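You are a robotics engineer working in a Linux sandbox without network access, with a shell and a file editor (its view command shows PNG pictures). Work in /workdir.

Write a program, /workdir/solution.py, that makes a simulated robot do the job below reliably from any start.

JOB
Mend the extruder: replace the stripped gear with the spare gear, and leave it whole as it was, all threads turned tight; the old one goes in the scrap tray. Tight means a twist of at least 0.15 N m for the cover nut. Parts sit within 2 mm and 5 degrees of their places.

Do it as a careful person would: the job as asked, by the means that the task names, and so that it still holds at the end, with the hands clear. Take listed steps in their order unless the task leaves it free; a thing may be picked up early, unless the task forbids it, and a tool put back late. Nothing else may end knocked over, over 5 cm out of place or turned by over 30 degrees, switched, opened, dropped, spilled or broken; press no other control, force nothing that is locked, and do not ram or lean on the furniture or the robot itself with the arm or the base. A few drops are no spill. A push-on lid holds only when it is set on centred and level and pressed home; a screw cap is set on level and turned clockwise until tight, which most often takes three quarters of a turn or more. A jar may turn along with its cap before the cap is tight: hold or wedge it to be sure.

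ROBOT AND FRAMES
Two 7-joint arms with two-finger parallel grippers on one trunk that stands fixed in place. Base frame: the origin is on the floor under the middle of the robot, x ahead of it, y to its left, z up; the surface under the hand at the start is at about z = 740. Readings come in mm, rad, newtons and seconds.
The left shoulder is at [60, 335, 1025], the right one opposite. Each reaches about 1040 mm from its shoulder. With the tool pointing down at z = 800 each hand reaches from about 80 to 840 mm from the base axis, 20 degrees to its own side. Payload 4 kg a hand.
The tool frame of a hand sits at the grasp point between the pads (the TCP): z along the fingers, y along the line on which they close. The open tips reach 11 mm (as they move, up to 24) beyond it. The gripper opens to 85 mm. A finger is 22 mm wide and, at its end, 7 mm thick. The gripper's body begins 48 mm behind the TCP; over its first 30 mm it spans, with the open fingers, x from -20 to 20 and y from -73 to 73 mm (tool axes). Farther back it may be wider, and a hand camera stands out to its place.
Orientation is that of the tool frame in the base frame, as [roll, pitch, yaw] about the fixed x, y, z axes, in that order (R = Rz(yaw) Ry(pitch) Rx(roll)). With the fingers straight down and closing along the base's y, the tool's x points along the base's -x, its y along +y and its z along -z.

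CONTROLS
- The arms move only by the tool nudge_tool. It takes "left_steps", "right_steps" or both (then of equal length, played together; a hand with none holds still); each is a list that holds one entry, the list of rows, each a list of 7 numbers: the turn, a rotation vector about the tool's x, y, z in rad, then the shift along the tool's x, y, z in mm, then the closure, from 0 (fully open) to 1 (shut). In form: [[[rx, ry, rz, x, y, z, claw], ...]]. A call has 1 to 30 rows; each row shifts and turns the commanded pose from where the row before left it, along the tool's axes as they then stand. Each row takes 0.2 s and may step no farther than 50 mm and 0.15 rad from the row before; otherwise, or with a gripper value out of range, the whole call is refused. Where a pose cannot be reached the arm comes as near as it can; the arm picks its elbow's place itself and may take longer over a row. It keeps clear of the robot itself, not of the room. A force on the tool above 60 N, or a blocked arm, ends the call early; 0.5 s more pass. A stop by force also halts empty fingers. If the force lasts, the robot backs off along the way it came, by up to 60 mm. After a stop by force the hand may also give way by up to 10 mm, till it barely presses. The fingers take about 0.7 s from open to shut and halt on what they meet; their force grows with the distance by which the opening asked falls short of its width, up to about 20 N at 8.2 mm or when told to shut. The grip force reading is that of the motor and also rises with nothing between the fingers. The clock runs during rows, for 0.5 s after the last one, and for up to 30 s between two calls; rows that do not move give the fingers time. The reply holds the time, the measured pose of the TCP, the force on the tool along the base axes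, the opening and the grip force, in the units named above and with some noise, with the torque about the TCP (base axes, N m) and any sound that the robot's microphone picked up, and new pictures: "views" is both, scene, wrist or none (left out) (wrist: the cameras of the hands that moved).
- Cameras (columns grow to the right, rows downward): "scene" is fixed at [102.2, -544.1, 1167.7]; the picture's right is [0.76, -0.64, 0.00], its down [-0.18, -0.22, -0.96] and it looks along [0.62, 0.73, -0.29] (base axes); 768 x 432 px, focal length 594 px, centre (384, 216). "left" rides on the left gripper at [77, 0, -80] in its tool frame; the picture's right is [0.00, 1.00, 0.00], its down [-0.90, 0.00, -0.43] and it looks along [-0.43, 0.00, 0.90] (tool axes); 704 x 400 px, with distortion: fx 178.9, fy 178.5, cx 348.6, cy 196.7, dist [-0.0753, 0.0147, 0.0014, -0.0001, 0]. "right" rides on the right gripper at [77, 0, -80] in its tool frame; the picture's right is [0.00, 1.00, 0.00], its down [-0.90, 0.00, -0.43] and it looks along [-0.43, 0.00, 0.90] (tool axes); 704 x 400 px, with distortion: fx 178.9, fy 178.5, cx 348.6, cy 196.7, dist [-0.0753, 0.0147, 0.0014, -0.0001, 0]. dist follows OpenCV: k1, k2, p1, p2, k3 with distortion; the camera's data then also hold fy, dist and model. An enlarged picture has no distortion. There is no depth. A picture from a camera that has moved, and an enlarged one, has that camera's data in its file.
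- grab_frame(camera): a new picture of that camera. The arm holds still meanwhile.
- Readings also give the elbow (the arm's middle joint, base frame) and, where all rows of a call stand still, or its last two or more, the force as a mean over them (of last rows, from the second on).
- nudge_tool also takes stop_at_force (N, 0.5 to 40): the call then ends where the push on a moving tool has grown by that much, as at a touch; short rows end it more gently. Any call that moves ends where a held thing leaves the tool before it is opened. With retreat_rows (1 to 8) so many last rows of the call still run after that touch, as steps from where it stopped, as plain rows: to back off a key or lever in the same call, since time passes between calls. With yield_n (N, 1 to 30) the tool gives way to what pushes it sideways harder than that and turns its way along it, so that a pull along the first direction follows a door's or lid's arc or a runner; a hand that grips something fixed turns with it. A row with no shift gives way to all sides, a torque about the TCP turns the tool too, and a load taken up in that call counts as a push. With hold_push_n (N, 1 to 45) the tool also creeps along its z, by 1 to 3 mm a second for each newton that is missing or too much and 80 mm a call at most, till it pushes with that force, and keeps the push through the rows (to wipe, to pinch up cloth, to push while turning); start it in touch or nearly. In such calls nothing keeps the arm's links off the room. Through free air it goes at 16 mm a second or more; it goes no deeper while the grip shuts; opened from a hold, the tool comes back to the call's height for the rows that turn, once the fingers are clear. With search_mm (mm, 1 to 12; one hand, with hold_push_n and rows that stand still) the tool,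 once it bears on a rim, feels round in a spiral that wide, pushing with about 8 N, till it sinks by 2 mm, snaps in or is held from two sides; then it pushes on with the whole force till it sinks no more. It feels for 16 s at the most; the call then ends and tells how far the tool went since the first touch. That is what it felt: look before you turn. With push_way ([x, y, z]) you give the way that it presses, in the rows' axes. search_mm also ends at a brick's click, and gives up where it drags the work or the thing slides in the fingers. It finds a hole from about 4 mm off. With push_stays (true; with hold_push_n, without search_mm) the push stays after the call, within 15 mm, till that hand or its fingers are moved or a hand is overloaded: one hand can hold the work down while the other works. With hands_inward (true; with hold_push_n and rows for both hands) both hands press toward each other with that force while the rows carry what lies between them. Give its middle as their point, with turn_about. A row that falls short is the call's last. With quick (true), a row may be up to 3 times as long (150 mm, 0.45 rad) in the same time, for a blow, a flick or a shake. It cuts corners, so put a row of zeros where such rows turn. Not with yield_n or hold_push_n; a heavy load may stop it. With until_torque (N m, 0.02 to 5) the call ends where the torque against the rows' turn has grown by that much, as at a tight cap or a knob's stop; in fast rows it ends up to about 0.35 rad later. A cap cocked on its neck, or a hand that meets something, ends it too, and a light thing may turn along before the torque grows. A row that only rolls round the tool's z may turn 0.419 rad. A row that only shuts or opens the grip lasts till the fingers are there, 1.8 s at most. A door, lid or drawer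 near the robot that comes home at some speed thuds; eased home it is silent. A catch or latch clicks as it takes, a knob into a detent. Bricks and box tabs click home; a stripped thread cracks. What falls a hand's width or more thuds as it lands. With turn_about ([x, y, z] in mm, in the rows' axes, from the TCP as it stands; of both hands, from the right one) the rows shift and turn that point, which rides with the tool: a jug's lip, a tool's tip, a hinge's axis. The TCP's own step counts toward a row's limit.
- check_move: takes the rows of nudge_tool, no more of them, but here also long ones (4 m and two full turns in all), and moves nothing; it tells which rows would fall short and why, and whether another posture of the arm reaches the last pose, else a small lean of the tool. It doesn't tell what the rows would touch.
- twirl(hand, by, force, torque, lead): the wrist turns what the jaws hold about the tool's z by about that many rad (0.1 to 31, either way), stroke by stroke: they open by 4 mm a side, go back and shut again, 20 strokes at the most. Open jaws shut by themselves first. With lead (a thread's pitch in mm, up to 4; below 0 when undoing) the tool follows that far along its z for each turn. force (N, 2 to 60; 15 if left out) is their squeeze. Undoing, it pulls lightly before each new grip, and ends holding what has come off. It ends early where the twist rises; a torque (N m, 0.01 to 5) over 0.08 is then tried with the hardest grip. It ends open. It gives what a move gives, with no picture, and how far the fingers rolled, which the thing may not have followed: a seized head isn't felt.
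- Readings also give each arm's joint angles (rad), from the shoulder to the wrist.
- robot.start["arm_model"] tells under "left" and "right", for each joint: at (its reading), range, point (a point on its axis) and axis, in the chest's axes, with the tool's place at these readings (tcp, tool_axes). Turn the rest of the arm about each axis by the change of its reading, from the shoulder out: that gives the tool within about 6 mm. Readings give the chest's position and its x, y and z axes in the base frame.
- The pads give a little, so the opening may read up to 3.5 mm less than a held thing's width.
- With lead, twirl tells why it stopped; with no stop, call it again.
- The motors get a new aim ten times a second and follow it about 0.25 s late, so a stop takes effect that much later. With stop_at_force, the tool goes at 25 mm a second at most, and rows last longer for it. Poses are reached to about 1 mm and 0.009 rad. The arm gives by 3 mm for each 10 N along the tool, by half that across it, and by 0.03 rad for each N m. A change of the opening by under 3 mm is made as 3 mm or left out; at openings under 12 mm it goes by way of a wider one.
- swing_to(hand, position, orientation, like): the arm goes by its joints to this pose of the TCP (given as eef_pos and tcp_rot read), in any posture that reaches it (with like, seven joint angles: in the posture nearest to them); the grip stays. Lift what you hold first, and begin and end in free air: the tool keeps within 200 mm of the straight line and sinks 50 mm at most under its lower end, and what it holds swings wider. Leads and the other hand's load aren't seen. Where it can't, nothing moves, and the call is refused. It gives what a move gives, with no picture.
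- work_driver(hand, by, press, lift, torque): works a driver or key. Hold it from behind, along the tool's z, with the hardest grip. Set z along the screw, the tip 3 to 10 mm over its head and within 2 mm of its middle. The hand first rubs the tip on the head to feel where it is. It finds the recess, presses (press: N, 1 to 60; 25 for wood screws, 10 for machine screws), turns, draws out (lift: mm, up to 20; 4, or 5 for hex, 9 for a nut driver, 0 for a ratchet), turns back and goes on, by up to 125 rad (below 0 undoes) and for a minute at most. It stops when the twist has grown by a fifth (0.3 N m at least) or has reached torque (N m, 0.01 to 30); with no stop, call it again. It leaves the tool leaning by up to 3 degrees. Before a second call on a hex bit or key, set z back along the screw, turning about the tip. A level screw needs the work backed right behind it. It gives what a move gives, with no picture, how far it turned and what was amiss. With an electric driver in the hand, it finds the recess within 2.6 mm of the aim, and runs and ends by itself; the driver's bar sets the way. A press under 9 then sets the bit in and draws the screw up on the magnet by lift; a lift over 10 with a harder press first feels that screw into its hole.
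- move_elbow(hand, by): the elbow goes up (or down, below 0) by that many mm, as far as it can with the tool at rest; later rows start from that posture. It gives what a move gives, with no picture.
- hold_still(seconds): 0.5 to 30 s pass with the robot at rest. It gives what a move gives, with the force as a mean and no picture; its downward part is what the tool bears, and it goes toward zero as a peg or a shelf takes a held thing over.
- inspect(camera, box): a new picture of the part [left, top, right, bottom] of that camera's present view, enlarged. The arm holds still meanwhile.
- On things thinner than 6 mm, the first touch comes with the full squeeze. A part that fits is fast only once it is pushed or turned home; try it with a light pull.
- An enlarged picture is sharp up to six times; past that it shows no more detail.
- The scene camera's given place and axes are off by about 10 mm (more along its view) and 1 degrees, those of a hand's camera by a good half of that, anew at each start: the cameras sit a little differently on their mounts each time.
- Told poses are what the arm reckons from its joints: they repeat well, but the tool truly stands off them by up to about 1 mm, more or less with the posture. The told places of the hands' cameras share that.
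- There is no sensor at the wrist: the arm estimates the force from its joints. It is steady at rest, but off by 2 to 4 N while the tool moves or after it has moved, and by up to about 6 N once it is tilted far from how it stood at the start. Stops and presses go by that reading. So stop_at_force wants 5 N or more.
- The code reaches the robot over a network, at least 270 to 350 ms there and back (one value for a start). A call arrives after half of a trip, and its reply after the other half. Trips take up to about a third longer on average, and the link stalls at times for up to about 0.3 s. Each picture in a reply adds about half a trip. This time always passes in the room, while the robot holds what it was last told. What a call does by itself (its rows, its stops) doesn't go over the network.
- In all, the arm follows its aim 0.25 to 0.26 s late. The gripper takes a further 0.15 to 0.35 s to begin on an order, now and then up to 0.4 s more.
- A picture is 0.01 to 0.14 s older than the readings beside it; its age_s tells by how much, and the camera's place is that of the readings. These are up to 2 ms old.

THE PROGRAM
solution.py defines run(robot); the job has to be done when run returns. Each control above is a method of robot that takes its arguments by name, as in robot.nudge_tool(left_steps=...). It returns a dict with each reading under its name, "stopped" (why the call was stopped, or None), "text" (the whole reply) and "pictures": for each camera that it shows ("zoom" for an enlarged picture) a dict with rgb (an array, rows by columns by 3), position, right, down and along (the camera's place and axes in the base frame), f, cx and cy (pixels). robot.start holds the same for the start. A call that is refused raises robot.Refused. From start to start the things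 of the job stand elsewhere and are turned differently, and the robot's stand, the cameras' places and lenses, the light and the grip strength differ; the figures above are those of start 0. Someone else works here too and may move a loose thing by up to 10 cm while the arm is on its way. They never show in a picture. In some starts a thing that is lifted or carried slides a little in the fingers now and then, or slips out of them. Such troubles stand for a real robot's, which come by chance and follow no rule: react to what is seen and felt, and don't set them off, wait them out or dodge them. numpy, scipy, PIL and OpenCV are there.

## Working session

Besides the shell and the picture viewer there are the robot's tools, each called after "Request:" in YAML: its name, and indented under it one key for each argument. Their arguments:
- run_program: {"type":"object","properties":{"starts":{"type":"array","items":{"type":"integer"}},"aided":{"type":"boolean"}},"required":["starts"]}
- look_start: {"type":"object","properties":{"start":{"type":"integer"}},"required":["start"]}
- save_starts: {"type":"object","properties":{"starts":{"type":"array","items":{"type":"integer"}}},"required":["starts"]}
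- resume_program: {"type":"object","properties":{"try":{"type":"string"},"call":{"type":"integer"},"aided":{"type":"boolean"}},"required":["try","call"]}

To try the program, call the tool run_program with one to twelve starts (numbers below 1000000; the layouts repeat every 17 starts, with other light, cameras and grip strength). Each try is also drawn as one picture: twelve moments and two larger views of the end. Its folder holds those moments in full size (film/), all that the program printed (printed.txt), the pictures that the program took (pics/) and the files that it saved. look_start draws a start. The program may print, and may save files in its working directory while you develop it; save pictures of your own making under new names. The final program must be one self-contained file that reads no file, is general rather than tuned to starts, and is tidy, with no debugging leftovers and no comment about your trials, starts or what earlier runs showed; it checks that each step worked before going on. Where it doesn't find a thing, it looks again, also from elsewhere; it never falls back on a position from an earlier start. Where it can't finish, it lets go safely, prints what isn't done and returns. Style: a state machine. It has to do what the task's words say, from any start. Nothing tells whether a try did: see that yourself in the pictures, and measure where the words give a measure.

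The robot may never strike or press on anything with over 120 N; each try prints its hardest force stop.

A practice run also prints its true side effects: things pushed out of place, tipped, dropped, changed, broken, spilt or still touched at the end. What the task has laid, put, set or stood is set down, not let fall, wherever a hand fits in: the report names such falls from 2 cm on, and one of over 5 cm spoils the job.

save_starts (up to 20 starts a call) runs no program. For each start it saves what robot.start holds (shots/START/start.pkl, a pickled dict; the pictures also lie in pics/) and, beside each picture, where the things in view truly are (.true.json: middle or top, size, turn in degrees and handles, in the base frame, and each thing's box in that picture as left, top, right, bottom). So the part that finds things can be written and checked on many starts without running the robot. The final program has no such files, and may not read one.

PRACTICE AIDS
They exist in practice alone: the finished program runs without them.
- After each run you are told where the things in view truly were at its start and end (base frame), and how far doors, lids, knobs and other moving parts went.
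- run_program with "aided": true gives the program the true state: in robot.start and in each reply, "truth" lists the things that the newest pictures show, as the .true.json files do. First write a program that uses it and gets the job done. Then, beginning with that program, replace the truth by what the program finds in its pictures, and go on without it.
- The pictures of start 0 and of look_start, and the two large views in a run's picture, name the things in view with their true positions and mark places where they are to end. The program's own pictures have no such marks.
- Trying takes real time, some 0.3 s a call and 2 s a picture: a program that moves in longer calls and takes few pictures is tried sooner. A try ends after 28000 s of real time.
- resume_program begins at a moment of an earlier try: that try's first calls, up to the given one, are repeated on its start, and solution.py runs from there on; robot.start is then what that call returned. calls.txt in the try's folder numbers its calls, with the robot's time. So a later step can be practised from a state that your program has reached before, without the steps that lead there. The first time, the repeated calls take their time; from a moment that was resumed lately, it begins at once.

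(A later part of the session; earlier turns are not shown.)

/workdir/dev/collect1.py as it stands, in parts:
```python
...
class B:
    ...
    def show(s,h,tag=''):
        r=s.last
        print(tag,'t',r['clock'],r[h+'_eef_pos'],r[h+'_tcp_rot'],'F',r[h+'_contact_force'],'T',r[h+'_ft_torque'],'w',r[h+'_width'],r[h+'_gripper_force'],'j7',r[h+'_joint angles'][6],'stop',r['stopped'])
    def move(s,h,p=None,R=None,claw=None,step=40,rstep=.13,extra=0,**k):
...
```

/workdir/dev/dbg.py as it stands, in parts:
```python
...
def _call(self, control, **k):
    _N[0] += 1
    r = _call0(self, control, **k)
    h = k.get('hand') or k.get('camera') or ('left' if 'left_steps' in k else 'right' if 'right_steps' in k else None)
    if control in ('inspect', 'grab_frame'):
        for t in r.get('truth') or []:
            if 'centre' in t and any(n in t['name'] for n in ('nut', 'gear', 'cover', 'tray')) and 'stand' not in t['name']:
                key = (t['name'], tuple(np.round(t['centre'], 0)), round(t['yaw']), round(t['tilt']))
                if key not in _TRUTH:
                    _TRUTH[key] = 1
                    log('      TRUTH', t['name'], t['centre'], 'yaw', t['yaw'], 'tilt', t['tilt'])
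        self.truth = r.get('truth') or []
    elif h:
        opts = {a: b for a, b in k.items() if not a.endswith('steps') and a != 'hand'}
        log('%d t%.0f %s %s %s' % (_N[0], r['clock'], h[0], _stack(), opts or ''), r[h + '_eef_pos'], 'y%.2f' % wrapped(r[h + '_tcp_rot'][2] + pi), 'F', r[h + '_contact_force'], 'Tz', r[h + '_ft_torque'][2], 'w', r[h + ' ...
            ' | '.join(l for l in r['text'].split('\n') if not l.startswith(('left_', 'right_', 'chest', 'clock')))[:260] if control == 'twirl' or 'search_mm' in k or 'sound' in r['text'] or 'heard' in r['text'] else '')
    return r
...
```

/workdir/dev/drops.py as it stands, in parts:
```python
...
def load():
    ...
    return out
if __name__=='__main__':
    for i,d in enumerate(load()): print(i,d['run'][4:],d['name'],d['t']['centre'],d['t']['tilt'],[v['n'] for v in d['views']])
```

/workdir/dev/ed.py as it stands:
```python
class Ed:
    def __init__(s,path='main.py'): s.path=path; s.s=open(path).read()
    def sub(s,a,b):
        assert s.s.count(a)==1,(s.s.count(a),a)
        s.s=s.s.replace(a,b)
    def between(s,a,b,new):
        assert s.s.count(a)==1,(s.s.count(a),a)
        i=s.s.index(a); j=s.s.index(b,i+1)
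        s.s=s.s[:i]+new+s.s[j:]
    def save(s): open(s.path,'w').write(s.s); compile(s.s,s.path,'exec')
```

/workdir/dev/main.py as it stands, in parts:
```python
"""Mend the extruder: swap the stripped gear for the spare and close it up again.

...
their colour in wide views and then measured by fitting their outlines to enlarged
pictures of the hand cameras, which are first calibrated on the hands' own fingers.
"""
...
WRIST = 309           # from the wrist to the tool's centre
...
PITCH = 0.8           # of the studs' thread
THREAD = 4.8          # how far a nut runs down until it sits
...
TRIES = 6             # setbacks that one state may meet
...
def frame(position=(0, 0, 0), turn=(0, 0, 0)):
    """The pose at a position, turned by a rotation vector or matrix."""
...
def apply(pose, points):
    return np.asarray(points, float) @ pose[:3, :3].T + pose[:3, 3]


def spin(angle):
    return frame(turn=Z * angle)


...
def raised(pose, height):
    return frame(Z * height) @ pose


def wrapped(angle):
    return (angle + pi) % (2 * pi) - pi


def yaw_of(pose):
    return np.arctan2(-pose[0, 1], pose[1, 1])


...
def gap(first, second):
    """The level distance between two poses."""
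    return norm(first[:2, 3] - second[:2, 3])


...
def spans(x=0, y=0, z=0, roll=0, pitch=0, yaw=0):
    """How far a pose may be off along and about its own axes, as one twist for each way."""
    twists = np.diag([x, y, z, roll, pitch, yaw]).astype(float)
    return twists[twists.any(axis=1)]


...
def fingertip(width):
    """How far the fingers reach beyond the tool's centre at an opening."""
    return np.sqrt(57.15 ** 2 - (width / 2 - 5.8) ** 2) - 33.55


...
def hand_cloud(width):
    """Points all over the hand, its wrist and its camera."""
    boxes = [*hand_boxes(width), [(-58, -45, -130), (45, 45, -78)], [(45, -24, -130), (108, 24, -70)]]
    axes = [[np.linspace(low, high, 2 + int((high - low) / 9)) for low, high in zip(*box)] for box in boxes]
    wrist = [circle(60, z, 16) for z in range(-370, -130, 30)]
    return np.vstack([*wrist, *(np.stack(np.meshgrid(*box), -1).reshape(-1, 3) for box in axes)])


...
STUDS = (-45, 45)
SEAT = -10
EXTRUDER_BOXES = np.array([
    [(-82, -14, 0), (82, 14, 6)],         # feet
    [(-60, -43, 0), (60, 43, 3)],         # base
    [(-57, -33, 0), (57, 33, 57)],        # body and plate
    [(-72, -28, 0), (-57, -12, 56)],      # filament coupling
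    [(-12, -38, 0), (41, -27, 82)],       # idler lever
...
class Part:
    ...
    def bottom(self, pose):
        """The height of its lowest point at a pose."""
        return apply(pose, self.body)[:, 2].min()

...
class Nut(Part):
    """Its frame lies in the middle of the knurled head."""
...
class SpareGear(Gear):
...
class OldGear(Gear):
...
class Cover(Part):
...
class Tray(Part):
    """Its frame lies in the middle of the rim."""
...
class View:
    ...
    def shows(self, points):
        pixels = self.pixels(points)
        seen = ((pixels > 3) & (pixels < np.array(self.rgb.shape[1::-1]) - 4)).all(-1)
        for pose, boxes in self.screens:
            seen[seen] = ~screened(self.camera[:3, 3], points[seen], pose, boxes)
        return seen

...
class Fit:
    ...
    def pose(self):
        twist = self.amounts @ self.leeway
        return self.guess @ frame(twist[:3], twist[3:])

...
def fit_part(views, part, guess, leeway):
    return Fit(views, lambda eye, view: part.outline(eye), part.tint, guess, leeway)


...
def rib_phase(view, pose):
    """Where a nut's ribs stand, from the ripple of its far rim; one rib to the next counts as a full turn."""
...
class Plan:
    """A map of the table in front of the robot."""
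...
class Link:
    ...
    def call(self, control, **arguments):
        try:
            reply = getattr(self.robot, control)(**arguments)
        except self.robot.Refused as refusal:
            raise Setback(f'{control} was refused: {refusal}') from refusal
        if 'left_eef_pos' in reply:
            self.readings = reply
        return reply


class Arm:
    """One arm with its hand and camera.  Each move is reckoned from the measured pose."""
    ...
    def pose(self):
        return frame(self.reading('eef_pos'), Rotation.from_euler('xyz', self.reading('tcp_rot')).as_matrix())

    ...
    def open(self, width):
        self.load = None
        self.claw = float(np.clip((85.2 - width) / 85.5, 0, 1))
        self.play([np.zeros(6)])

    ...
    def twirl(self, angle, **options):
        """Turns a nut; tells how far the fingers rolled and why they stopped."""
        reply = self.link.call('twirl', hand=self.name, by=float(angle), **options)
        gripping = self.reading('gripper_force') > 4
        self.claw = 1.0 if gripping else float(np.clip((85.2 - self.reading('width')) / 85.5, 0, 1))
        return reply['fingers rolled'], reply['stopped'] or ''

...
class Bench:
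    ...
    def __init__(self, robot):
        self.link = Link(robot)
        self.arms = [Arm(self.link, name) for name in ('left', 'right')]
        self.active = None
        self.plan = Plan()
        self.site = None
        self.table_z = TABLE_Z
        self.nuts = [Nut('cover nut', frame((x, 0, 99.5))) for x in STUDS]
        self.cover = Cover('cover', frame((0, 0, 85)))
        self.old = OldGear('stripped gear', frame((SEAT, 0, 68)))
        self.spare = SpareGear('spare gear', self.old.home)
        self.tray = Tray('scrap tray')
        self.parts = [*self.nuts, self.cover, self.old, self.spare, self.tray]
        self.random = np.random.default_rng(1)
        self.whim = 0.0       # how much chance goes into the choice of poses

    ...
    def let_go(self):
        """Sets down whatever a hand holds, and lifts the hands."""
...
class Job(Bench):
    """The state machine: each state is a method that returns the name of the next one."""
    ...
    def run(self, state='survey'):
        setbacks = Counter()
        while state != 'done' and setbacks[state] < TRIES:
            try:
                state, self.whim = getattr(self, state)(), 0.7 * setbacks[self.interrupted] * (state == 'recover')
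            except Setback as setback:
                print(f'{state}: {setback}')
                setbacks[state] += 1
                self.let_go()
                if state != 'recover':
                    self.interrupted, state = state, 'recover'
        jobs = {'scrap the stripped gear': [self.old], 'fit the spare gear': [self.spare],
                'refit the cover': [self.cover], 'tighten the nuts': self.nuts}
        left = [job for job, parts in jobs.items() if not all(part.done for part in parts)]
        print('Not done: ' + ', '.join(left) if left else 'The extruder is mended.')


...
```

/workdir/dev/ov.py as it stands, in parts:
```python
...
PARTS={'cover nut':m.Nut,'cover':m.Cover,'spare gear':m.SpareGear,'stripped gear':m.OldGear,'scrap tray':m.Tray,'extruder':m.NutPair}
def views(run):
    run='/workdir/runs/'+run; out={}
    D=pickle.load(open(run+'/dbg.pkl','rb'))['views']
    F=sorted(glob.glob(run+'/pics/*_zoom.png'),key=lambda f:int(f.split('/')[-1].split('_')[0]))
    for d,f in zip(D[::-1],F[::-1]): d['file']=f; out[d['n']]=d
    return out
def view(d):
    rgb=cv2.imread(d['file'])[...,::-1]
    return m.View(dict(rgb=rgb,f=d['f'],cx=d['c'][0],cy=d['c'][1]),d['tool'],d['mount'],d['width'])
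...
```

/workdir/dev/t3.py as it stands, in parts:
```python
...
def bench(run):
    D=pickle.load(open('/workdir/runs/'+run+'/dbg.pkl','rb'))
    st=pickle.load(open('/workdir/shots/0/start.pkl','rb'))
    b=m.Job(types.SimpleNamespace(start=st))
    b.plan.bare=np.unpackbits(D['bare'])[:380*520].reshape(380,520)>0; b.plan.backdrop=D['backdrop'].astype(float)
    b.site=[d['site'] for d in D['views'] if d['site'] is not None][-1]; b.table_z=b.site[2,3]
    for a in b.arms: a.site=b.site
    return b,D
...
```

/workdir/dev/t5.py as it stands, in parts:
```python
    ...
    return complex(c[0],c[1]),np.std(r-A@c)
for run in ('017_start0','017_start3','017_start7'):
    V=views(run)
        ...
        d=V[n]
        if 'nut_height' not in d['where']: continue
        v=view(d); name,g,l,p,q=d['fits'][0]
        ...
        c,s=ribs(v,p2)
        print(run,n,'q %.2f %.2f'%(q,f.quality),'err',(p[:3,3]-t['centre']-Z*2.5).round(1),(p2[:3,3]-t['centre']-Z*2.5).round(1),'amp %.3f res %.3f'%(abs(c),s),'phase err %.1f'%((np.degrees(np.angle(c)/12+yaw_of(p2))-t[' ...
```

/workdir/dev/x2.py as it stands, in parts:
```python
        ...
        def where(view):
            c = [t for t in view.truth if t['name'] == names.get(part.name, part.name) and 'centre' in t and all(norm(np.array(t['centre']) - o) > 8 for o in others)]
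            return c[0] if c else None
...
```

```bash
cd /workdir/dev; cat > t7.py <<'EOF'
import main as m, numpy as np, cv2, sys
from main import *
from ov import views, view, PARTS
for run in ('017_start0','017_start3','017_start7'):
    V=views(run); errs=[]
    for n in sorted(V):
        d=V[n]
        if not d.get('fits'): continue
        w=d['where'].split('>'); 
        name,g,l,p,q=max(d['fits'],key=lambda f:f[4])
        if name!='cover nut': continue
        v=view(d); nut=Nut('n')
        ts=[t for t in d['truth'] if t['name']=='cover nut']
        if not ts: continue
        t=min(ts,key=lambda t:norm(np.array(t['centre'])-p[:3,3]))
        if 'nut_height' in w: l=spans(1.5,1.5,6)
        f=fit_part([v],nut,g,l); p2=f.pose
        s='%s %d %-22s q %.2f -> %.2f err %s -> %s'%(run[9:],n,w[-2]+'>'+w[-3] if len(w)>2 else w,q,f.quality,(p[:3,3]-t['centre']-Z*2.5).round(1),(p2[:3,3]-t['centre']-Z*2.5).round(1))
        if 'nut_height' in w:
            s+=' phase err %.1f'%((np.degrees(rib_phase(v,p2)/12+yaw_of(p2))-t['yaw']+15)%30-15)
        print(s)
EOF
python3 t7.py
```

```text
0 59 measure>reach_for      q 0.84 -> 0.85 err [0.4 0.3 0.3] -> [0.4 0.3 0.2]
0 62 measure>reach_for      q 0.87 -> 0.87 err [0.4 0.2 0.1] -> [0.4 0.2 0.1]
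0 83 measure>reach_for      q 0.85 -> 0.87 err [-0.  -0.3  0.3] -> [-0.1 -0.3  0.3]
0 86 measure>reach_for      q 0.86 -> 0.88 err [-0.  -0.6  0.2] -> [-0.  -0.6  0.1]
0 209 measure>reach_for      q 0.83 -> 0.83 err [-0.2 -0.4  0.2] -> [-0.2 -0.4  0.1]
0 212 measure>reach_for      q 0.83 -> 0.86 err [-0.2 -0.7  0. ] -> [-0.2 -0.7 -0. ]
0 225 carry>insert           q 0.62 -> 0.63 err [ 0.9 -0.5 -0.8] -> [ 0.9 -0.5 -0.8]
0 232 run_down>screw_on      q 0.72 -> 0.75 err [ 0.4  0.2 -0.1] -> [ 0.8 -0.1 -0.8] phase err -0.3
0 237 run_down>screw_on      q 0.72 -> 0.72 err [ 0.3 -0.7  0.8] -> [ 0.6 -0.5  0.3] phase err -1.4
0 242 run_down>screw_on      q 0.73 -> 0.76 err [0.4 0.2 0.9] -> [0.8 0.3 0.3] phase err -1.4
0 247 run_down>screw_on      q 0.78 -> 0.77 err [0.4 0.2 0.2] -> [0.6 0.2 0.4] phase err 0.5
0 275 tighten>screw_on       q 0.80 -> 0.79 err [0.3 0.2 0.4] -> [0.3 0.2 0.3] phase err -0.4
0 282 measure>reach_for      q 0.82 -> 0.84 err [-0.2  0.2  0.1] -> [-0.2  0.2  0. ]
0 285 measure>reach_for      q 0.85 -> 0.87 err [ 0.2  0.3 -0.2] -> [ 0.2  0.3 -0.2]
0 298 carry>insert           q 0.65 -> 0.65 err [-0.1  0.8 -0.1] -> [-0.1  0.7 -0. ]
0 305 run_down>screw_on      q 0.74 -> 0.75 err [ 0.2 -0.2 -0.2] -> [ 0.4 -0.1 -0.6] phase err 0.1
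0 310 run_down>screw_on      q 0.71 -> 0.76 err [ 0.1 -0.4  0. ] -> [ 0.6 -0.8 -0.7] phase err -0.4
0 315 run_down>screw_on      q 0.72 -> 0.78 err [ 0.2  0.8 -0. ] -> [ 0.4  0.7 -0.4] phase err -0.1
0 320 run_down>screw_on      q 0.76 -> 0.81 err [ 0.2 -0.2  0.2] -> [ 0.3 -0.  -0.1] phase err 1.5
0 348 tighten>screw_on       q 0.68 -> 0.71 err [ 0.5 -0.2  0.1] -> [ 0.5 -0.  -0.2] phase err 3.2
3 59 measure>reach_for      q 0.84 -> 0.86 err [-0.4 -0.8 -0.8] -> [-0.4 -0.8 -0.8]
3 62 measure>reach_for      q 0.85 -> 0.87 err [-0.3 -0.8 -0.8] -> [-0.3 -0.8 -0.9]
3 82 measure>reach_for      q 0.85 -> 0.87 err [-0.3 -0.8 -0.7] -> [-0.3 -0.8 -0.8]
3 85 measure>reach_for      q 0.85 -> 0.87 err [-0.5 -0.6 -0.7] -> [-0.5 -0.6 -0.7]
3 208 measure>reach_for      q 0.83 -> 0.85 err [-0.7 -0.6 -0.9] -> [-0.7 -0.6 -1. ]
3 211 measure>reach_for      q 0.84 -> 0.86 err [-0.5 -1.2 -1.2] -> [-0.5 -1.2 -1.3]
3 224 carry>insert           q 0.50 -> 0.54 err [ 0.1 -0.6 -1.3] -> [ 0.2 -0.5 -1.3]
3 231 run_down>screw_on      q 0.72 -> 0.77 err [-0.4 -0.9 -1.1] -> [-0.1 -1.1 -1.6] phase err -0.7
3 236 run_down>screw_on      q 0.49 -> 0.74 err [-0.5 -0.5  1.8] -> [0.3 0.4 0.5] phase err -0.6
3 242 measure>reach_for      q 0.76 -> 0.80 err [-1.5 -0.4  0.9] -> [-1.5 -0.4  0.8]
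3 245 measure>reach_for      q 0.83 -> 0.85 err [-1.  -0.7  0.2] -> [-1.  -0.7  0.2]
3 257 run_down>screw_on      q 0.72 -> 0.77 err [-0.5 -0.9 -0.4] -> [-0.6 -0.9 -0.3] phase err 0.3
3 262 run_down>screw_on      q 0.51 -> 0.74 err [-0.4 -0.5  1.4] -> [0.2 0.4 0.1] phase err 0.0
3 267 run_down>screw_on      q 0.71 -> 0.77 err [-0.1 -0.4  0.2] -> [-0.3 -0.  -0.3] phase err -1.1
3 283 tighten>screw_on       q 0.77 -> 0.77 err [-0.4 -0.5 -0.3] -> [-0.5 -0.5 -0.3] phase err -0.5
3 289 measure>reach_for      q 0.82 -> 0.83 err [-0.6 -1.5 -0.9] -> [-0.6 -1.5 -0.9]
3 292 measure>reach_for      q 0.86 -> 0.87 err [-0.3 -2.  -1.1] -> [-0.3 -2.  -1.2]
3 305 carry>insert           q 0.57 -> 0.57 err [-0.4  0.3 -0.5] -> [-0.4  0.2 -0.7]
3 312 run_down>screw_on      q 0.72 -> 0.75 err [-0.5 -1.  -1.6] -> [-0.6 -1.  -1.6] phase err 0.8
3 317 run_down>screw_on      q 0.51 -> 0.74 err [-0.5 -0.6  0.2] -> [-0.1  0.5 -1.1] phase err -0.9
3 322 run_down>screw_on      q 0.41 -> 0.71 err [-0.7 -0.5  1.9] -> [-0.   0.8  0. ] phase err -0.0
3 328 measure>reach_for      q 0.61 -> 0.65 err [-2.7  0.5  3.3] -> [-2.5  0.4  3.1]
3 331 measure>reach_for      q 0.71 -> 0.75 err [-2.2  0.2  2.3] -> [-2.2  0.2  2.2]
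7 70 measure>reach_for      q 0.87 -> 0.88 err [-0.2 -0.9 -1. ] -> [-0.2 -0.9 -1.1]
7 73 measure>reach_for      q 0.87 -> 0.88 err [-0.1 -0.7 -1. ] -> [-0.  -0.7 -1.1]
7 94 measure>reach_for      q 0.87 -> 0.88 err [ 0.4  0.6 -0.6] -> [ 0.4  0.6 -0.6]
7 97 measure>reach_for      q 0.89 -> 0.90 err [ 0.3  0.7 -0.3] -> [ 0.3  0.7 -0.3]
7 218 measure>reach_for      q 0.86 -> 0.87 err [ 0.7  1.2 -1. ] -> [ 0.7  1.2 -1.1]
7 221 measure>reach_for      q 0.85 -> 0.87 err [ 0.8  1.  -0.7] -> [ 0.8  1.  -0.7]
7 234 carry>insert           q 0.61 -> 0.63 err [0.6 1.4 0.2] -> [0.7 1.3 0.1]
7 241 run_down>screw_on      q 0.78 -> 0.81 err [ 0.1  0.6 -0.3] -> [ 0.2  0.6 -0.4] phase err -0.5
7 246 run_down>screw_on      q 0.73 -> 0.77 err [0.2 0.4 0.1] -> [ 0.5  0.1 -0.4] phase err -0.2
7 251 run_down>screw_on      q 0.75 -> 0.81 err [0.2 0.5 0.2] -> [ 0.5  0.2 -0.2] phase err -0.2
7 256 run_down>screw_on      q 0.77 -> 0.80 err [ 0.1  0.7 -0. ] -> [ 0.1  0.8 -0.2] phase err -0.3
7 302 run_down>screw_on      q 0.76 -> 0.76 err [0.1 0.5 0.6] -> [-0.3  0.5  0.1] phase err -0.1
7 307 run_down>screw_on      q 0.72 -> 0.78 err [-0.   0.5  0.3] -> [-0.6  0.7 -0.4] phase err 1.0
7 323 tighten>screw_on       q 0.71 -> 0.75 err [0.1 0.5 0.1] -> [-0.4  0.8 -0.5] phase err 0.2
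7 329 measure>reach_for      q 0.84 -> 0.85 err [ 0.7  1.4 -1.1] -> [ 0.7  1.4 -1.2]
7 332 measure>reach_for      q 0.88 -> 0.89 err [ 0.7  1.1 -0.8] -> [ 0.6  1.1 -0.8]
7 345 carry>insert           q 0.59 -> 0.62 err [ 0.6  1.3 -0.8] -> [ 0.7  1.3 -0.8]
7 352 run_down>screw_on      q 0.79 -> 0.80 err [ 0.2  0.5 -0.5] -> [ 0.4  0.5 -0.8] phase err -0.0
7 357 run_down>screw_on      q 0.73 -> 0.74 err [ 0.1  0.5 -0.4] -> [ 0.3  0.2 -0.7] phase err -0.9
7 362 run_down>screw_on      q 0.76 -> 0.79 err [ 0.1  0.4 -0.4] -> [ 0.3  0.2 -0.7] phase err 1.1
7 408 run_down>screw_on      q 0.80 -> 0.82 err [-0.   0.6  0.8] -> [-0.6  0.7  0. ] phase err 0.4
7 413 run_down>screw_on      q 0.74 -> 0.75 err [0.1 0.4 0.1] -> [ 0.1  0.2 -0.1] phase err 1.4
7 433 tighten>screw_on       q 0.73 -> 0.75 err [-0.   0.6 -0.1] -> [-0.2  0.9 -0.5] phase err -1.2
```

```bash
cd /workdir/dev; python3 - <<'EOF'
from ov import views
V=views('017_start0')
for n in sorted(V):
    d=V[n]; print(n,d['hand'][0],d['where'][6:],[(f[0],round(f[4],2)) for f in d.get('fits',[])], d['tool'][:3,3].round(), [t['name'] for t in d['truth'] if 'gear' in t['name']]) if 95<n<230 or n>340 else 0
EOF
```

```text
107 l lift_cover>take>reach_for>measure>look [('cover', 0.61), ('cover', 0.48)] [631.  23. 884.] ['spare gear', 'stripped gear']
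110 l lift_cover>take>reach_for>measure>look [('cover', 0.62), ('cover', 0.5)] [631.  24. 881.] ['spare gear', 'stripped gear']
117 l lift_cover>take>lift>look [] [631.  23. 846.] ['spare gear', 'stripped gear']
129 l scrap_gear>reach_for>measure>look [('stripped gear', 0.71)] [631.  13. 885.] ['spare gear', 'stripped gear']
132 l scrap_gear>reach_for>measure>look [('stripped gear', 0.73)] [631.  13. 868.] ['spare gear', 'stripped gear']
139 l scrap_gear>lift>look [] [631.  14. 833.] ['spare gear', 'stripped gear']
145 l scrap_gear>measure>look [('scrap tray', 0.97)] [594. 160. 830.] ['spare gear', 'stripped gear']
155 r fit_gear>take>reach_for>measure>look [('spare gear', 0.89)] [706. -97. 884.] ['spare gear', 'stripped gear']
158 r fit_gear>take>reach_for>measure>look [('spare gear', 0.9)] [706. -98. 820.] ['spare gear', 'stripped gear']
165 r fit_gear>take>lift>look [] [706. -98. 783.] ['spare gear', 'stripped gear']
171 r fit_gear>insert>carry>check_grip [('spare gear', 0.76)] [630.  13. 853.] ['spare gear', 'stripped gear']
182 r fit_cover>take>reach_for>measure>look [('cover', 0.93), ('cover', 0.63)] [416. -48. 884.] ['spare gear', 'stripped gear']
185 r fit_cover>take>reach_for>measure>look [('cover', 0.91), ('cover', 0.62)] [415. -49. 802.] ['spare gear', 'stripped gear']
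192 r fit_cover>take>lift>look [] [415. -50. 765.] ['spare gear', 'stripped gear']
198 r fit_cover>insert>carry>check_grip [('cover', 0.8)] [631.  23. 879.] ['spare gear', 'stripped gear']
209 r screw_on>take>reach_for>measure>look [('cover nut', 0.83)] [546. -90. 884.] ['spare gear', 'stripped gear']
212 r screw_on>take>reach_for>measure>look [('cover nut', 0.83)] [546. -89. 802.] ['spare gear', 'stripped gear']
219 r screw_on>take>lift>look [] [546. -90. 766.] ['spare gear', 'stripped gear']
225 r screw_on>insert>carry>check_grip [('cover nut', 0.62)] [632. -22. 881.] ['spare gear', 'stripped gear']
348 l screw_on>tighten>nut_height [('cover nut', 0.68)] [630.  69. 854.] ['spare gear', 'stripped gear']
```

```bash
cd /workdir/dev; python3 ov.py raw x.65 017_start0 145 165 171 198 219 348 017_start3 144 164 218 2>&1 | tail -1; python3 - <<'EOF'
from ov import views
for r in ('017_start3','017_start7'):
    V=views(r); print([(n,V[n]['where'].split('>')[-2]) for n in sorted(V) if 140<n<235])
EOF
```

```text
KeyError: 144
[(145, 'measure'), (155, 'measure'), (158, 'measure'), (165, 'lift'), (171, 'carry'), (181, 'measure'), (184, 'measure'), (191, 'lift'), (197, 'carry'), (208, 'measure'), (211, 'measure'), (218, 'lift'), (224, 'carry'), (231, 'run_down')]
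[(143, 'measure'), (150, 'lift'), (156, 'measure'), (165, 'measure'), (168, 'measure'), (175, 'lift'), (181, 'carry'), (191, 'measure'), (194, 'measure'), (201, 'lift'), (207, 'carry'), (218, 'measure'), (221, 'measure'), (228, 'lift'), (234, 'carry')]
```

View /workdir/dev/m.png

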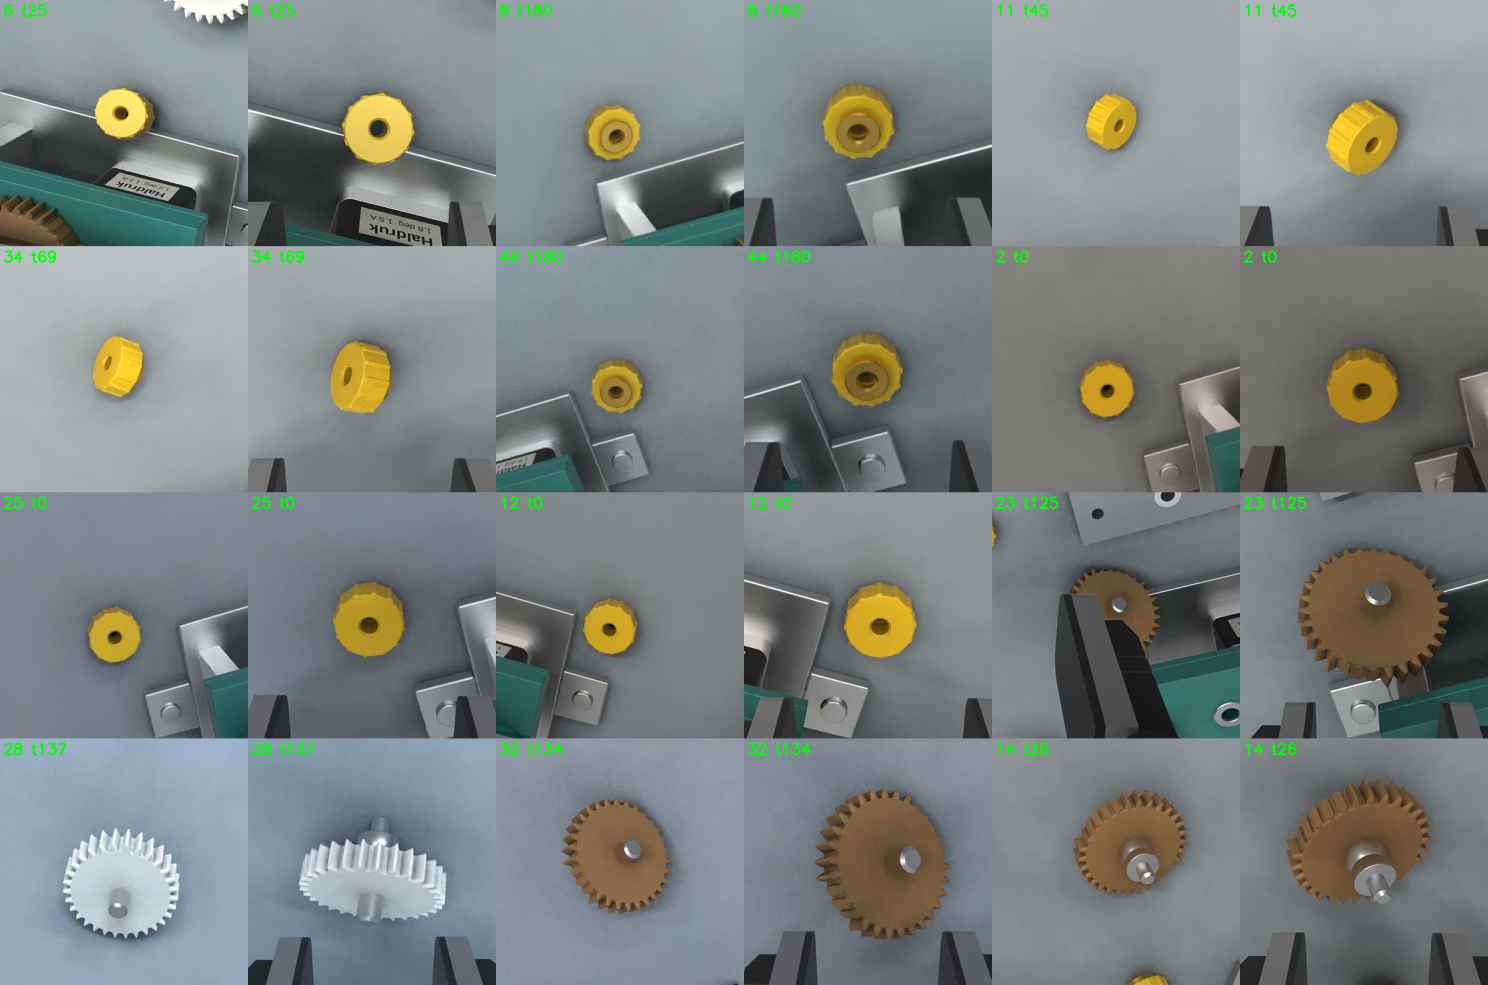

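```bash
cd /workdir/dev; python3 ov.py raw x.65 017_start0 145 171 198 219 348 017_start3 165 2>&1 | tail -1
```

```text
(no output)
```

View /workdir/dev/m.png

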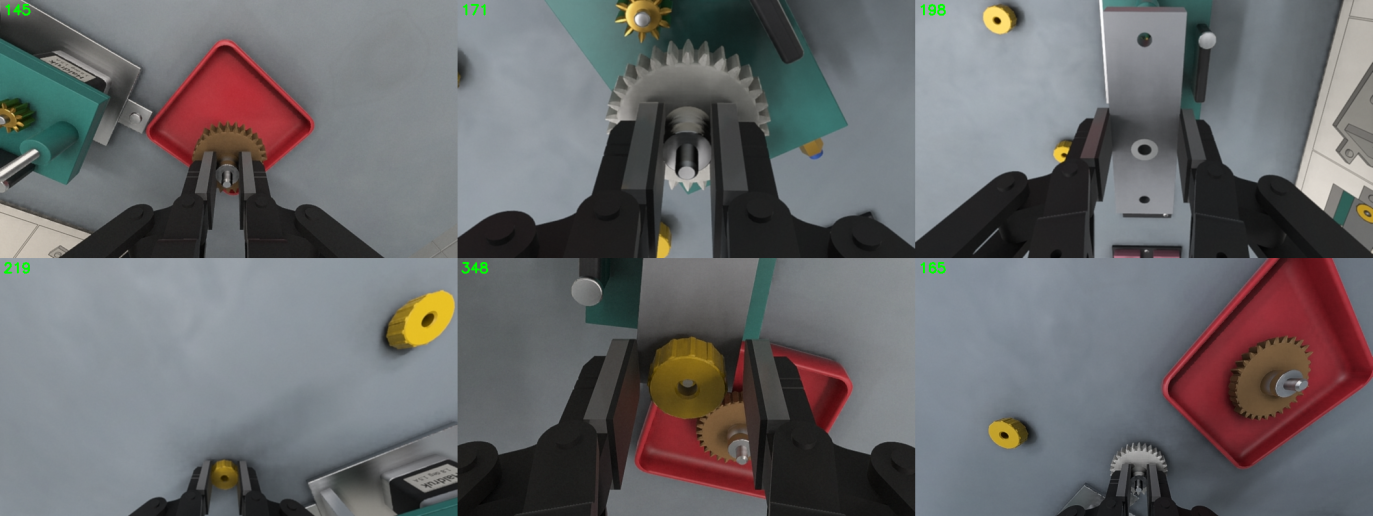

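```bash
cd /workdir/dev; cat > t8.py <<'EOF'
import main as m, numpy as np, cv2, sys, glob
from main import *
from ov import views, view, PARTS
T=[(1,-.2,-.6),(.1,.9,-1),(.25,.7,-1)]
for run in sorted(r.split('/')[-1] for r in glob.glob('../runs/01[67]_*')):
    V=views(run)
    for n in sorted(V):
        d=V[n]; ts=[t for t in d['truth'] if t['name']=='stripped gear' and 'centre' in t]
        if not ts: continue
        t=ts[0]; c=np.array(t['centre']); v=view(d)
        fits=[f for f in d.get('fits',[]) if f[0]=='stripped gear']
        tray=c[2]<770 and t['tilt']<3 and norm(v.camera[:3,3]-c)<200 and v.shows(c[None])[0]
        if not fits and not tray: continue
        g=frame(c+[2,-2,0]); out=''
        for tint in T:
            part=OldGear('g'); part.tint=tint
            f=fit_part([v],part,g,spans(6,6,3 if tray else 1,yaw=part.fit_yaw)); out+=' | q%.2f e%.1f'%(f.quality,norm(f.pose[:2,3]-c[:2]))
        print(run,n,'tray' if tray else 'seat',out)
EOF
python3 t8.py
```

```text
017_start0 129 seat  | q0.72 e0.6 | q0.72 e0.7 | q0.71 e0.6
017_start0 132 seat  | q0.72 e0.5 | q0.72 e0.6 | q0.71 e0.6
017_start3 129 seat  | q0.73 e0.7 | q0.72 e0.7 | q0.74 e0.7
017_start3 132 seat  | q0.70 e1.2 | q0.70 e1.2 | q0.70 e1.2
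017_start3 165 tray  | q0.54 e0.5 | q0.74 e1.0 | q0.74 e0.7
017_start4 134 seat  | q0.70 e0.4 | q0.71 e0.2 | q0.72 e0.3
017_start4 137 seat  | q0.68 e0.2 | q0.66 e0.1 | q0.68 e0.1
017_start7 140 seat  | q0.70 e0.2 | q0.70 e0.2 | q0.71 e0.2
017_start7 143 seat  | q0.72 e0.5 | q0.68 e0.4 | q0.67 e0.3
017_start8 130 seat  | q0.71 e0.8 | q0.70 e0.8 | q0.70 e0.8
017_start8 133 seat  | q0.69 e0.9 | q0.68 e0.8 | q0.66 e0.8
017_start8 165 tray  | q0.20 e6.4 | q0.32 e1.1 | q0.31 e1.5
```

```bash
cd /workdir/dev; python3 - <<'EOF'
from ed import Ed
e=Ed()
e.sub("tint = (1.0, -0.2, -0.6)","tint = (0.1, 0.9, -1.0)")
e.sub("for first, second in permutations(views):","for first, second in permutations(views, 2):")
e.sub("TRIES = 6             # setbacks that one state may meet","TRIES = 8             # setbacks in a row at which the job is given up")
e.sub("self.whim = 0.0       # how much chance goes into the choice of poses","self.setbacks = 0     # in a row; they bring chance into the choice of poses")
e.sub("cost + self.whim * self.random.random()","cost + 0.7 * max(0, self.setbacks - 1) * self.random.random()")
e.sub("from collections import Counter\n","")
e.between("    def run(self, state='survey'):","        jobs = {","""    def run(self, state='survey'):
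        while state != 'done' and self.setbacks < TRIES:
            try:
                following = getattr(self, state)()
                if state != 'recover':
                    self.setbacks = 0
            except Setback as setback:
                print(f'{state}: {setback}')
                self.setbacks += 1
                self.let_go()
                if state != 'recover':
                    self.interrupted = state
                following = 'recover'
            state = following
""")
e.save()
EOF
cat > fake.py <<'EOF'
"""kinematic stand-in for the robot, with perception stubbed by the truth"""
import sys, types, pickle, time, traceback, numpy as np, main as m
from main import *
LAY={0:0,1:1,2:2,3:3,4:4,6:6,7:7,8:8,12:12,16:16}
START=pickle.load(open('/workdir/shots/0/start.pkl','rb'))
class Refused(Exception): pass
class T: pass
class Fake:
    Refused=Refused
    def __init__(s,lay,seed,slips,verbose):
        s.rnd=np.random.default_rng(seed); s.verbose=verbose; s.n=0; s.notes=[]; s.slips=slips; s.clock=0
        D=pickle.load(open('/workdir/runs/016_start%d/dbg.pkl'%lay,'rb'))
        s.bare=np.unpackbits(D['bare'])[:380*520].reshape(380,520)>0
        s.site=[d['site'] for d in D['views'] if d['site'] is not None][-1].copy(); s.site[2,3]=740
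        tr={t['name']:t for d in D['views'] for t in d['truth'] if 'centre' in t}
        s.things=[]
        def add(part,pose,turns=None):
            t=T(); t.part,t.pose,t.turns=part,pose,turns; s.things.append(t); return t
        for x in STUDS: add(Nut('nut',frame((x,0,99.5))),s.site@frame((x,0,99.5)),38.2)
        add(Cover('cover',frame((0,0,85))),s.site@frame((0,0,85)))
        s.old=add(OldGear('old',frame((SEAT,0,68))),s.site@frame((SEAT,0,68)))
        add(SpareGear('spare',frame((SEAT,0,68))),frame([*tr['spare gear']['centre'][:2],759]))
        s.tray=add(Tray('tray'),frame([*tr['scrap tray']['centre'][:2],758],Z*np.radians(tr['scrap tray']['yaw'])))
        s.arm={}
        for h in ('left','right'):
            a=T(); a.pose=frame(START[h+'_eef_pos'],Rotation.from_euler('xyz',START[h+'_tcp_rot']).as_matrix()); a.w=85.3; a.f=0; a.hold=None; a.side=1 if h=='left' else -1
            a.wind=a.side*yaw_of(a.pose); a.name=h; s.arm[h]=a
        s.start=dict(s.reply(),pictures=START['pictures'])
    def note(s,*a):
        f=sys._getframe(1); st=[]
        while f:
            if f.f_code.co_filename.endswith('main.py') and f.f_code.co_name not in ('call','play','run','<genexpr>'): st.append(f.f_code.co_name)
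            f=f.f_back
        t=' '.join(map(str,a))+' @'+'>'.join(st[::-1])
        if not s.notes or s.notes[-1][1].split('@')[1]!=t.split('@')[1] or s.notes[-1][1][:8]!=t[:8]: s.notes.append((s.n,t))
    def reply(s,stopped=None):
        r=dict(stopped=stopped,text='',clock=s.clock)
        for h,a in s.arm.items():
            r[h+'_eef_pos']=list(a.pose[:3,3]); r[h+'_tcp_rot']=list(Rotation.from_matrix(a.pose[:3,:3]).as_euler('xyz')); r[h+'_width']=a.w; r[h+'_gripper_force']=a.f
            r[h+'_joint angles']=[0]*6+[2.45-a.wind]
        return r
    def homes(s,t):
        if t.part.home is None: return []
        return [s.site@frame((x,0,99.5+THREAD)) for x in STUDS] if isinstance(t.part,Nut) else [s.site@t.part.home]
    def floor(s,t,pose):
        """how far the thing is over what bears it"""
        for h in s.homes(t):
            if gap(h,pose)<1.5 and pose[2,2]>.995: return pose[2,3]-h[2,3]
        if gap(pose,s.tray.pose)<30: return t.part.bottom(pose)-744
        return t.part.bottom(pose)-740
    def settle(s,t):
        fall=s.floor(t,t.pose)
        if fall>3: s.note('FALL %.0f'%fall,t.part.name)
        t.pose=raised(t.pose,-fall); c=t.pose[2,2]
        z0=t.part.bottom(t.pose)
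        if any(gap(h,t.pose)<1.5 for h in s.homes(t)):
            if isinstance(t.part,Nut): t.turns=0
            return
        tilt=np.arccos(c); nut=isinstance(t.part,Nut)
        rests=[(.55,0),(.95,.78),(1.9,1.57),(9,pi)] if nut else [(.12,0),(1.3,.41),(9,2.39)] if isinstance(t.part,Gear) else [(9,0)]
        new=next(r for lim,r in rests if tilt<lim); ax=np.cross(Z,t.pose[:3,2])
        if norm(ax)>1e-6: t.pose=frame(t.pose[:3,3],Rotation.from_rotvec(ax/norm(ax)*(new-tilt)).as_matrix()@t.pose[:3,:3]); t.pose=raised(t.pose,z0-t.part.bottom(t.pose))
        if tilt>.1: s.note('SETTLE',t.part.name,'%.0f->%.0f'%(np.degrees(tilt),np.degrees(new)))
    def drop(s,a):
        t=a.hold; a.hold=None; a.w=0; a.f=8
        at=t.pose[:3,3].copy()
        for h in s.homes(t):
            if gap(h,t.pose)<1.5 and s.rnd.random()<.7 and not any(o is not t and type(o.part) is type(t.part) and gap(o.pose,h)<5 for o in s.things): t.pose=h; t.turns=0; s.note('SLIP home',t.part.name); return
        tilt=np.radians(s.rnd.choice([0,0,45,90,180] if isinstance(t.part,Nut) else [0,23.5,23.5,137] if isinstance(t.part,Gear) else [0]))
        for k in range(999):
            p=frame([*(at[:2]+s.rnd.normal(size=2)*(15+k)),0])@spin(s.rnd.uniform(0,7))@frame(turn=X*tilt); p=raised(p,740-t.part.bottom(p))
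            pts=np.vstack([apply(p,t.part.body),apply(p,t.part.body*[.5,1,1]),apply(p,t.part.body*[0,1,1]),p[None,:3,3]])
            if s.dist(pts,t)>3 and gap(p,s.tray.pose)>60: break
        t.pose=p; s.note('SLIP',t.part.name,'tilt %.0f'%np.degrees(tilt),'at',apply(inv(s.site),p[:3,3]).round())
    def dist(s,pts,skip,ext=True):
        d=np.inf; s.hit=None
        for name,pose,boxes in [('extruder',s.site,EXTRUDER_BOXES)]*ext+[(t.part.name,t.pose,t.part.boxes) for t in s.things if t is not skip]:
            l=apply(inv(pose),pts)[:,None]; o=np.maximum(boxes[:,0]-l,l-boxes[:,1]); v=np.where((o<0).all(2),o.max(2),norm(o.clip(0),axis=2)).min(initial=np.inf)
            if v<d: d,s.hit=v,name
        return d
    def between(s,a):
        for t in s.things[:5]:
            l=inv(a.pose)@t.pose; c=apply(l,Z*getattr(t.part,'waist',0)); 
            if isinstance(t.part,Gear) and a.w<45: c=apply(l,Z*5.5); w=14
            else: w=46.5 if isinstance(t.part,Gear) else t.part.width
            if abs(c[0])<12 and abs(c[1])<(a.w-w)/2+.5 and 0<c[2]<fingertip(w)+3: return t,w
        return None,0
    def check(s,a):
        sh=np.array([60,335*a.side,1025]); st=norm(apply(a.pose,-Z*WRIST)-sh)
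        if st>728: s.note('REACH %.0f'%st)
        if not -.62<a.wind<5.5: s.note('WIND %.2f'%a.wind)
        pts=apply(a.pose,hand_cloud(round(max(a.w,1))));low=pts[pts[:,2]<850]
        if pts[:,2].min()<739: s.note('TABLE %.1f'%(pts[:,2].min()-740))
        if len(low):
            near=a.hold or min(s.things[:5],key=lambda t:norm(t.pose[:3,3]-apply(a.pose,Z*18)))
            if norm(near.pose[:3,3]-apply(a.pose,Z*18))>45: near=None
            d=s.dist(low,near)
            if d<-.5: s.note('HIT',s.hit,'%.1f'%d)
        if a.hold is not None:
            t=a.hold
            if not any(gap(h,t.pose)<2 for h in s.homes(t)) and s.dist(apply(t.pose,t.part.body),t)<-1.5: s.note('LOADHIT',t.part.name,s.hit)
        o=s.arm['left' if a.name=='right' else 'right']
        if gap(o.pose,a.pose)<170: s.note('ARMS %.0f'%gap(o.pose,a.pose))
    def nudge_tool(s,left_steps=None,right_steps=None,stop_at_force=None,**k):
        s.n+=1; a=s.arm['left' if left_steps else 'right']; rows=(left_steps or right_steps)[0]; s.clock+=1
        for row in rows:
            row=np.array(row); s.clock+=.2
            if norm(row[3:6])>50 or norm(row[:3])>(.419 if norm(row[:2])+norm(row[3:6])<1e-9 else .15): raise Refused('row')
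            w=85.2-85.5*row[6]
            if a.hold is not None and w>a.w+.5:
                t=a.hold; a.hold=None; a.f=0
                if not t.turns: s.settle(t)
            if a.hold is None:
                t,tw=s.between(a) if w<a.w else (None,0)
                if t and w<tw:
                    l=inv(a.pose)@t.pose; sq=Rotation.align_vectors([l[:3,2]*[1,0,1]],[l[:3,2]])[0].as_matrix()
                    a.hold,a.w,a.f=t,tw,20; a.rel=frame(l[:3,3]*[1,0,1],sq@l[:3,:3]) if not t.turns else l
                else: a.w=max(w,0)
            new=a.pose@frame(row[3:6],row[:3]); stop=None
            if a.hold is not None and a.hold.turns:
                t=a.hold; d=np.clip(t.turns+row[2],0,38.2)-t.turns; t.turns+=d; t.pose=raised(t.pose@spin(-d),-d*PITCH/2/pi*(t.turns<37.7))
                if norm(row[3:6])>1: s.note('PULL on threaded nut'); return s.reply('force')
            elif a.hold is not None:
                f=s.floor(a.hold,new@a.rel)
                if f<-1e-6 and new[2,3]<a.pose[2,3]:
                    new=raised(new,-f); stop='touch'
                    if not stop_at_force and f<-.5: s.note('RAM',a.hold.part.name,'%.1f'%f)
                a.hold.pose=new@a.rel
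            elif stop_at_force and apply(new,hand_cloud(round(a.w)))[:,2].min()<740: new=raised(new,740-apply(new,hand_cloud(round(a.w)))[:,2].min()); stop='touch'
            a.wind+=a.side*wrapped(yaw_of(new)-yaw_of(a.pose)); a.pose=new; s.check(a)
            if stop: return s.reply(stop)
            if a.hold is not None and not a.hold.turns and s.slips and s.floor(a.hold,a.hold.pose)>5 and s.rnd.random()<.008:
                s.slips-=1; s.drop(a); return s.reply('the held thing has left the tool')
        return s.reply()
    def twirl(s,hand,by,lead,force,torque=None):
        s.n+=1; a=s.arm[hand]; t,_=s.between(a); s.clock+=65; d=np.clip(by,-12.5,16); stop=None
        if t is None or t.turns is None: s.note('TWIRL on nothing'); return dict(s.reply(),**{'fingers rolled':d})
        new=np.clip(t.turns+d,0,38.2 if by<0 else 37.9); 
        if new==0: stop='it has come off its thread and is still held'
        if new==37.9 and by>0: stop='the twist at the wrist rose'
        d=new-t.turns; t.turns=new; dz=-d*PITCH/2/pi; t.pose=raised(t.pose@spin(-d),dz); a.pose=raised(a.pose,dz); a.w=32.6; a.f=0
        if new==0: a.hold,a.w,a.f=t,22,20; a.pose=raised(a.pose,5); t.pose=raised(t.pose,5); a.rel=inv(a.pose)@t.pose
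        return dict(s.reply(stop),**{'fingers rolled':d})
    def hold_still(s,seconds): s.n+=1; s.clock+=1; return s.reply()
    IMG=np.zeros((400,704,3),np.float32)
    def inspect(s,camera,box):
        s.n+=1; s.clock+=1; L=START['pictures'][camera]; k=704/(box[2]-box[0])
        if not(0<=box[0]<box[2]<=704 and 0<=box[1]<box[3]<=400): raise Refused('box %s'%box)
        return dict(stopped=None,pictures=dict(zoom=dict(rgb=s.IMG,f=L['f']*k*.96,cx=(L['cx']-box[0])*k,cy=(L['cy']-box[1])*k)))
W=None
def res(pose,q): return types.SimpleNamespace(pose=pose,quality=q)
def seen(view,t): return view.shows(apply(t.pose,np.vstack([t.part.footprint,t.part.footprint*.5]))).mean()>.3
def fit_part(views,part,guess,leeway):
    if isinstance(part,NutPair):
        p=raised(W.site,99.5); return res(min((p,p@spin(pi)),key=lambda q:abs(wrapped(yaw_of(q)-yaw_of(guess)))),.8)
    for t in W.things:
        if type(t.part) is type(part):
            d=inv(guess)@t.pose; yaw=np.arctan2(d[1,0]-d[0,1],d[0,0]+d[1,1]); per=part.symmetry if isinstance(part,Tray) else part.period
            p=t.pose@spin(-(yaw if not part.fit_yaw else per*np.round(yaw/per))); d=inv(guess)@p
            tw=np.r_[d[:3,3],Rotation.from_matrix(d[:3,:3]).as_rotvec()*20]; L=leeway*[1,1,1,20,20,20]
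            am=np.linalg.lstsq(L.T,tw,rcond=None)[0].clip(-1.3,1.3)
            if norm(am@L-tw)<1.5:
                if not seen(views[-1],t): W.note('UNSEEN',part.name); continue
                return res(p@frame(W.rnd.normal(size=3)*.15),.8)
    return res(guess,.2)
def fit_anyhow(view,part,point,depth):
    eye=view.camera[:3,3]; u=(point-eye)/norm(point-eye)
    for t in W.things:
        if type(t.part) is type(part) and seen(view,t):
            d=apply(t.pose,Z*part.waist)-point
            if norm(np.cross(d,u))<13 and abs(d@u)<depth: return [res(t.pose,.8)]
    return [res(frame(point),.2)]
def spots(plan,view,part,tz,h):
    eye=view.camera[:3,3]
    return [frame(eye+(t.pose[:3,3]-eye)*(tz+h-eye[2])/(t.pose[2,3]-eye[2]),Z*(yaw_of(t.pose)%part.symmetry if part.symmetry else 0)) for t in W.things if type(t.part) is type(part) and seen(view,t)]
def chart(plan,view,tz): plan.bare=W.bare
def rib(view,pose): return wrapped(12*yaw_of(min(W.things[:2],key=lambda t:gap(t.pose,pose)).pose))
m.fit_part,m.fit_anyhow,m.Plan.spots,m.Plan.chart,m.rib_phase,m.Arm.calibrate=fit_part,fit_anyhow,spots,chart,rib,lambda a:a.open(25)
m.print=lambda *a:W.note('>>',*a)
def go(lay,seed,slips):
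    global W
    W=Fake(lay,seed,slips,0); t=time.process_time(); job=Job(W)
    try: job.run()
    except Exception: W.note('EXC',traceback.format_exc()[-600:].replace('@',''))
    ok=all(t.turns==38.2 for t in W.things[:2]) and all(norm(t.pose[:3,3]-W.homes(t)[0][:3,3])<1 for t in (W.things[2],W.things[4])) and gap(W.old.pose,W.tray.pose)<30
    return ok,W,time.process_time()-t
if __name__=='__main__':
    slips=int(sys.argv[1]); quiet='q' in sys.argv
    for a in [a for a in sys.argv[2:] if a!='q'] or LAY:
        seed=int(a); lay=seed if seed in LAY else list(LAY)[seed%10]
        ok,w,t=go(lay,seed,slips); notes=[x for x in w.notes if 'is mended' not in x[1]]
        print('seed',seed,'layout',lay,'OK' if ok else 'FAILED','calls',w.n,'clock %.0f cpu %.0f'%(w.clock,t),flush=True)
        for n,x in notes[:24]:
            if not(quiet and ok and x.startswith(('>>','SETTLE'))): print('    ',n,x[:700] if x.startswith('EXC') else x[:150])
EOF
time python3 fake.py 0 0 4
```

```text
seed 0 layout 0 OK calls 328 clock 1354 cpu 1
seed 4 layout 4 FAILED calls 144 clock 724 cpu 0
     144 EXC ain.py", line 711, in open
    self.play([np.zeros(6)])
    ~~~~~~~~~^^^^^^^^^^^^^^^
  File "/workdir/dev/main.py", line 665, in play
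    reply = self.link.call('nudge_tool', **{f'{self.name}_steps': [rows[first:first + 30]]}, **options)
  File "/workdir/dev/main.py", line 620, in call
    reply = getattr(self.robot, control)(**arguments)
  File "/workdir/dev/fake.py", line 112, in nudge_tool
    if not t.turns: s.settle(t)
                    ~~~~~~~~^^^
  File "/workdir/dev/fake.py", line 61, in settle
    new=next(r for lim,r in rests if tilt<lim); ax=np.cross(Z,t.pose[:3,2])
StopIteration
 @/workdir/dev/fake.py:59: RuntimeWarning: invalid value encountered in arccos
  tilt=np.arccos(c); nut=isinstance(t.part,Nut)

real	0m1.715s
user	0m1.847s
sys	0m0.060s
```

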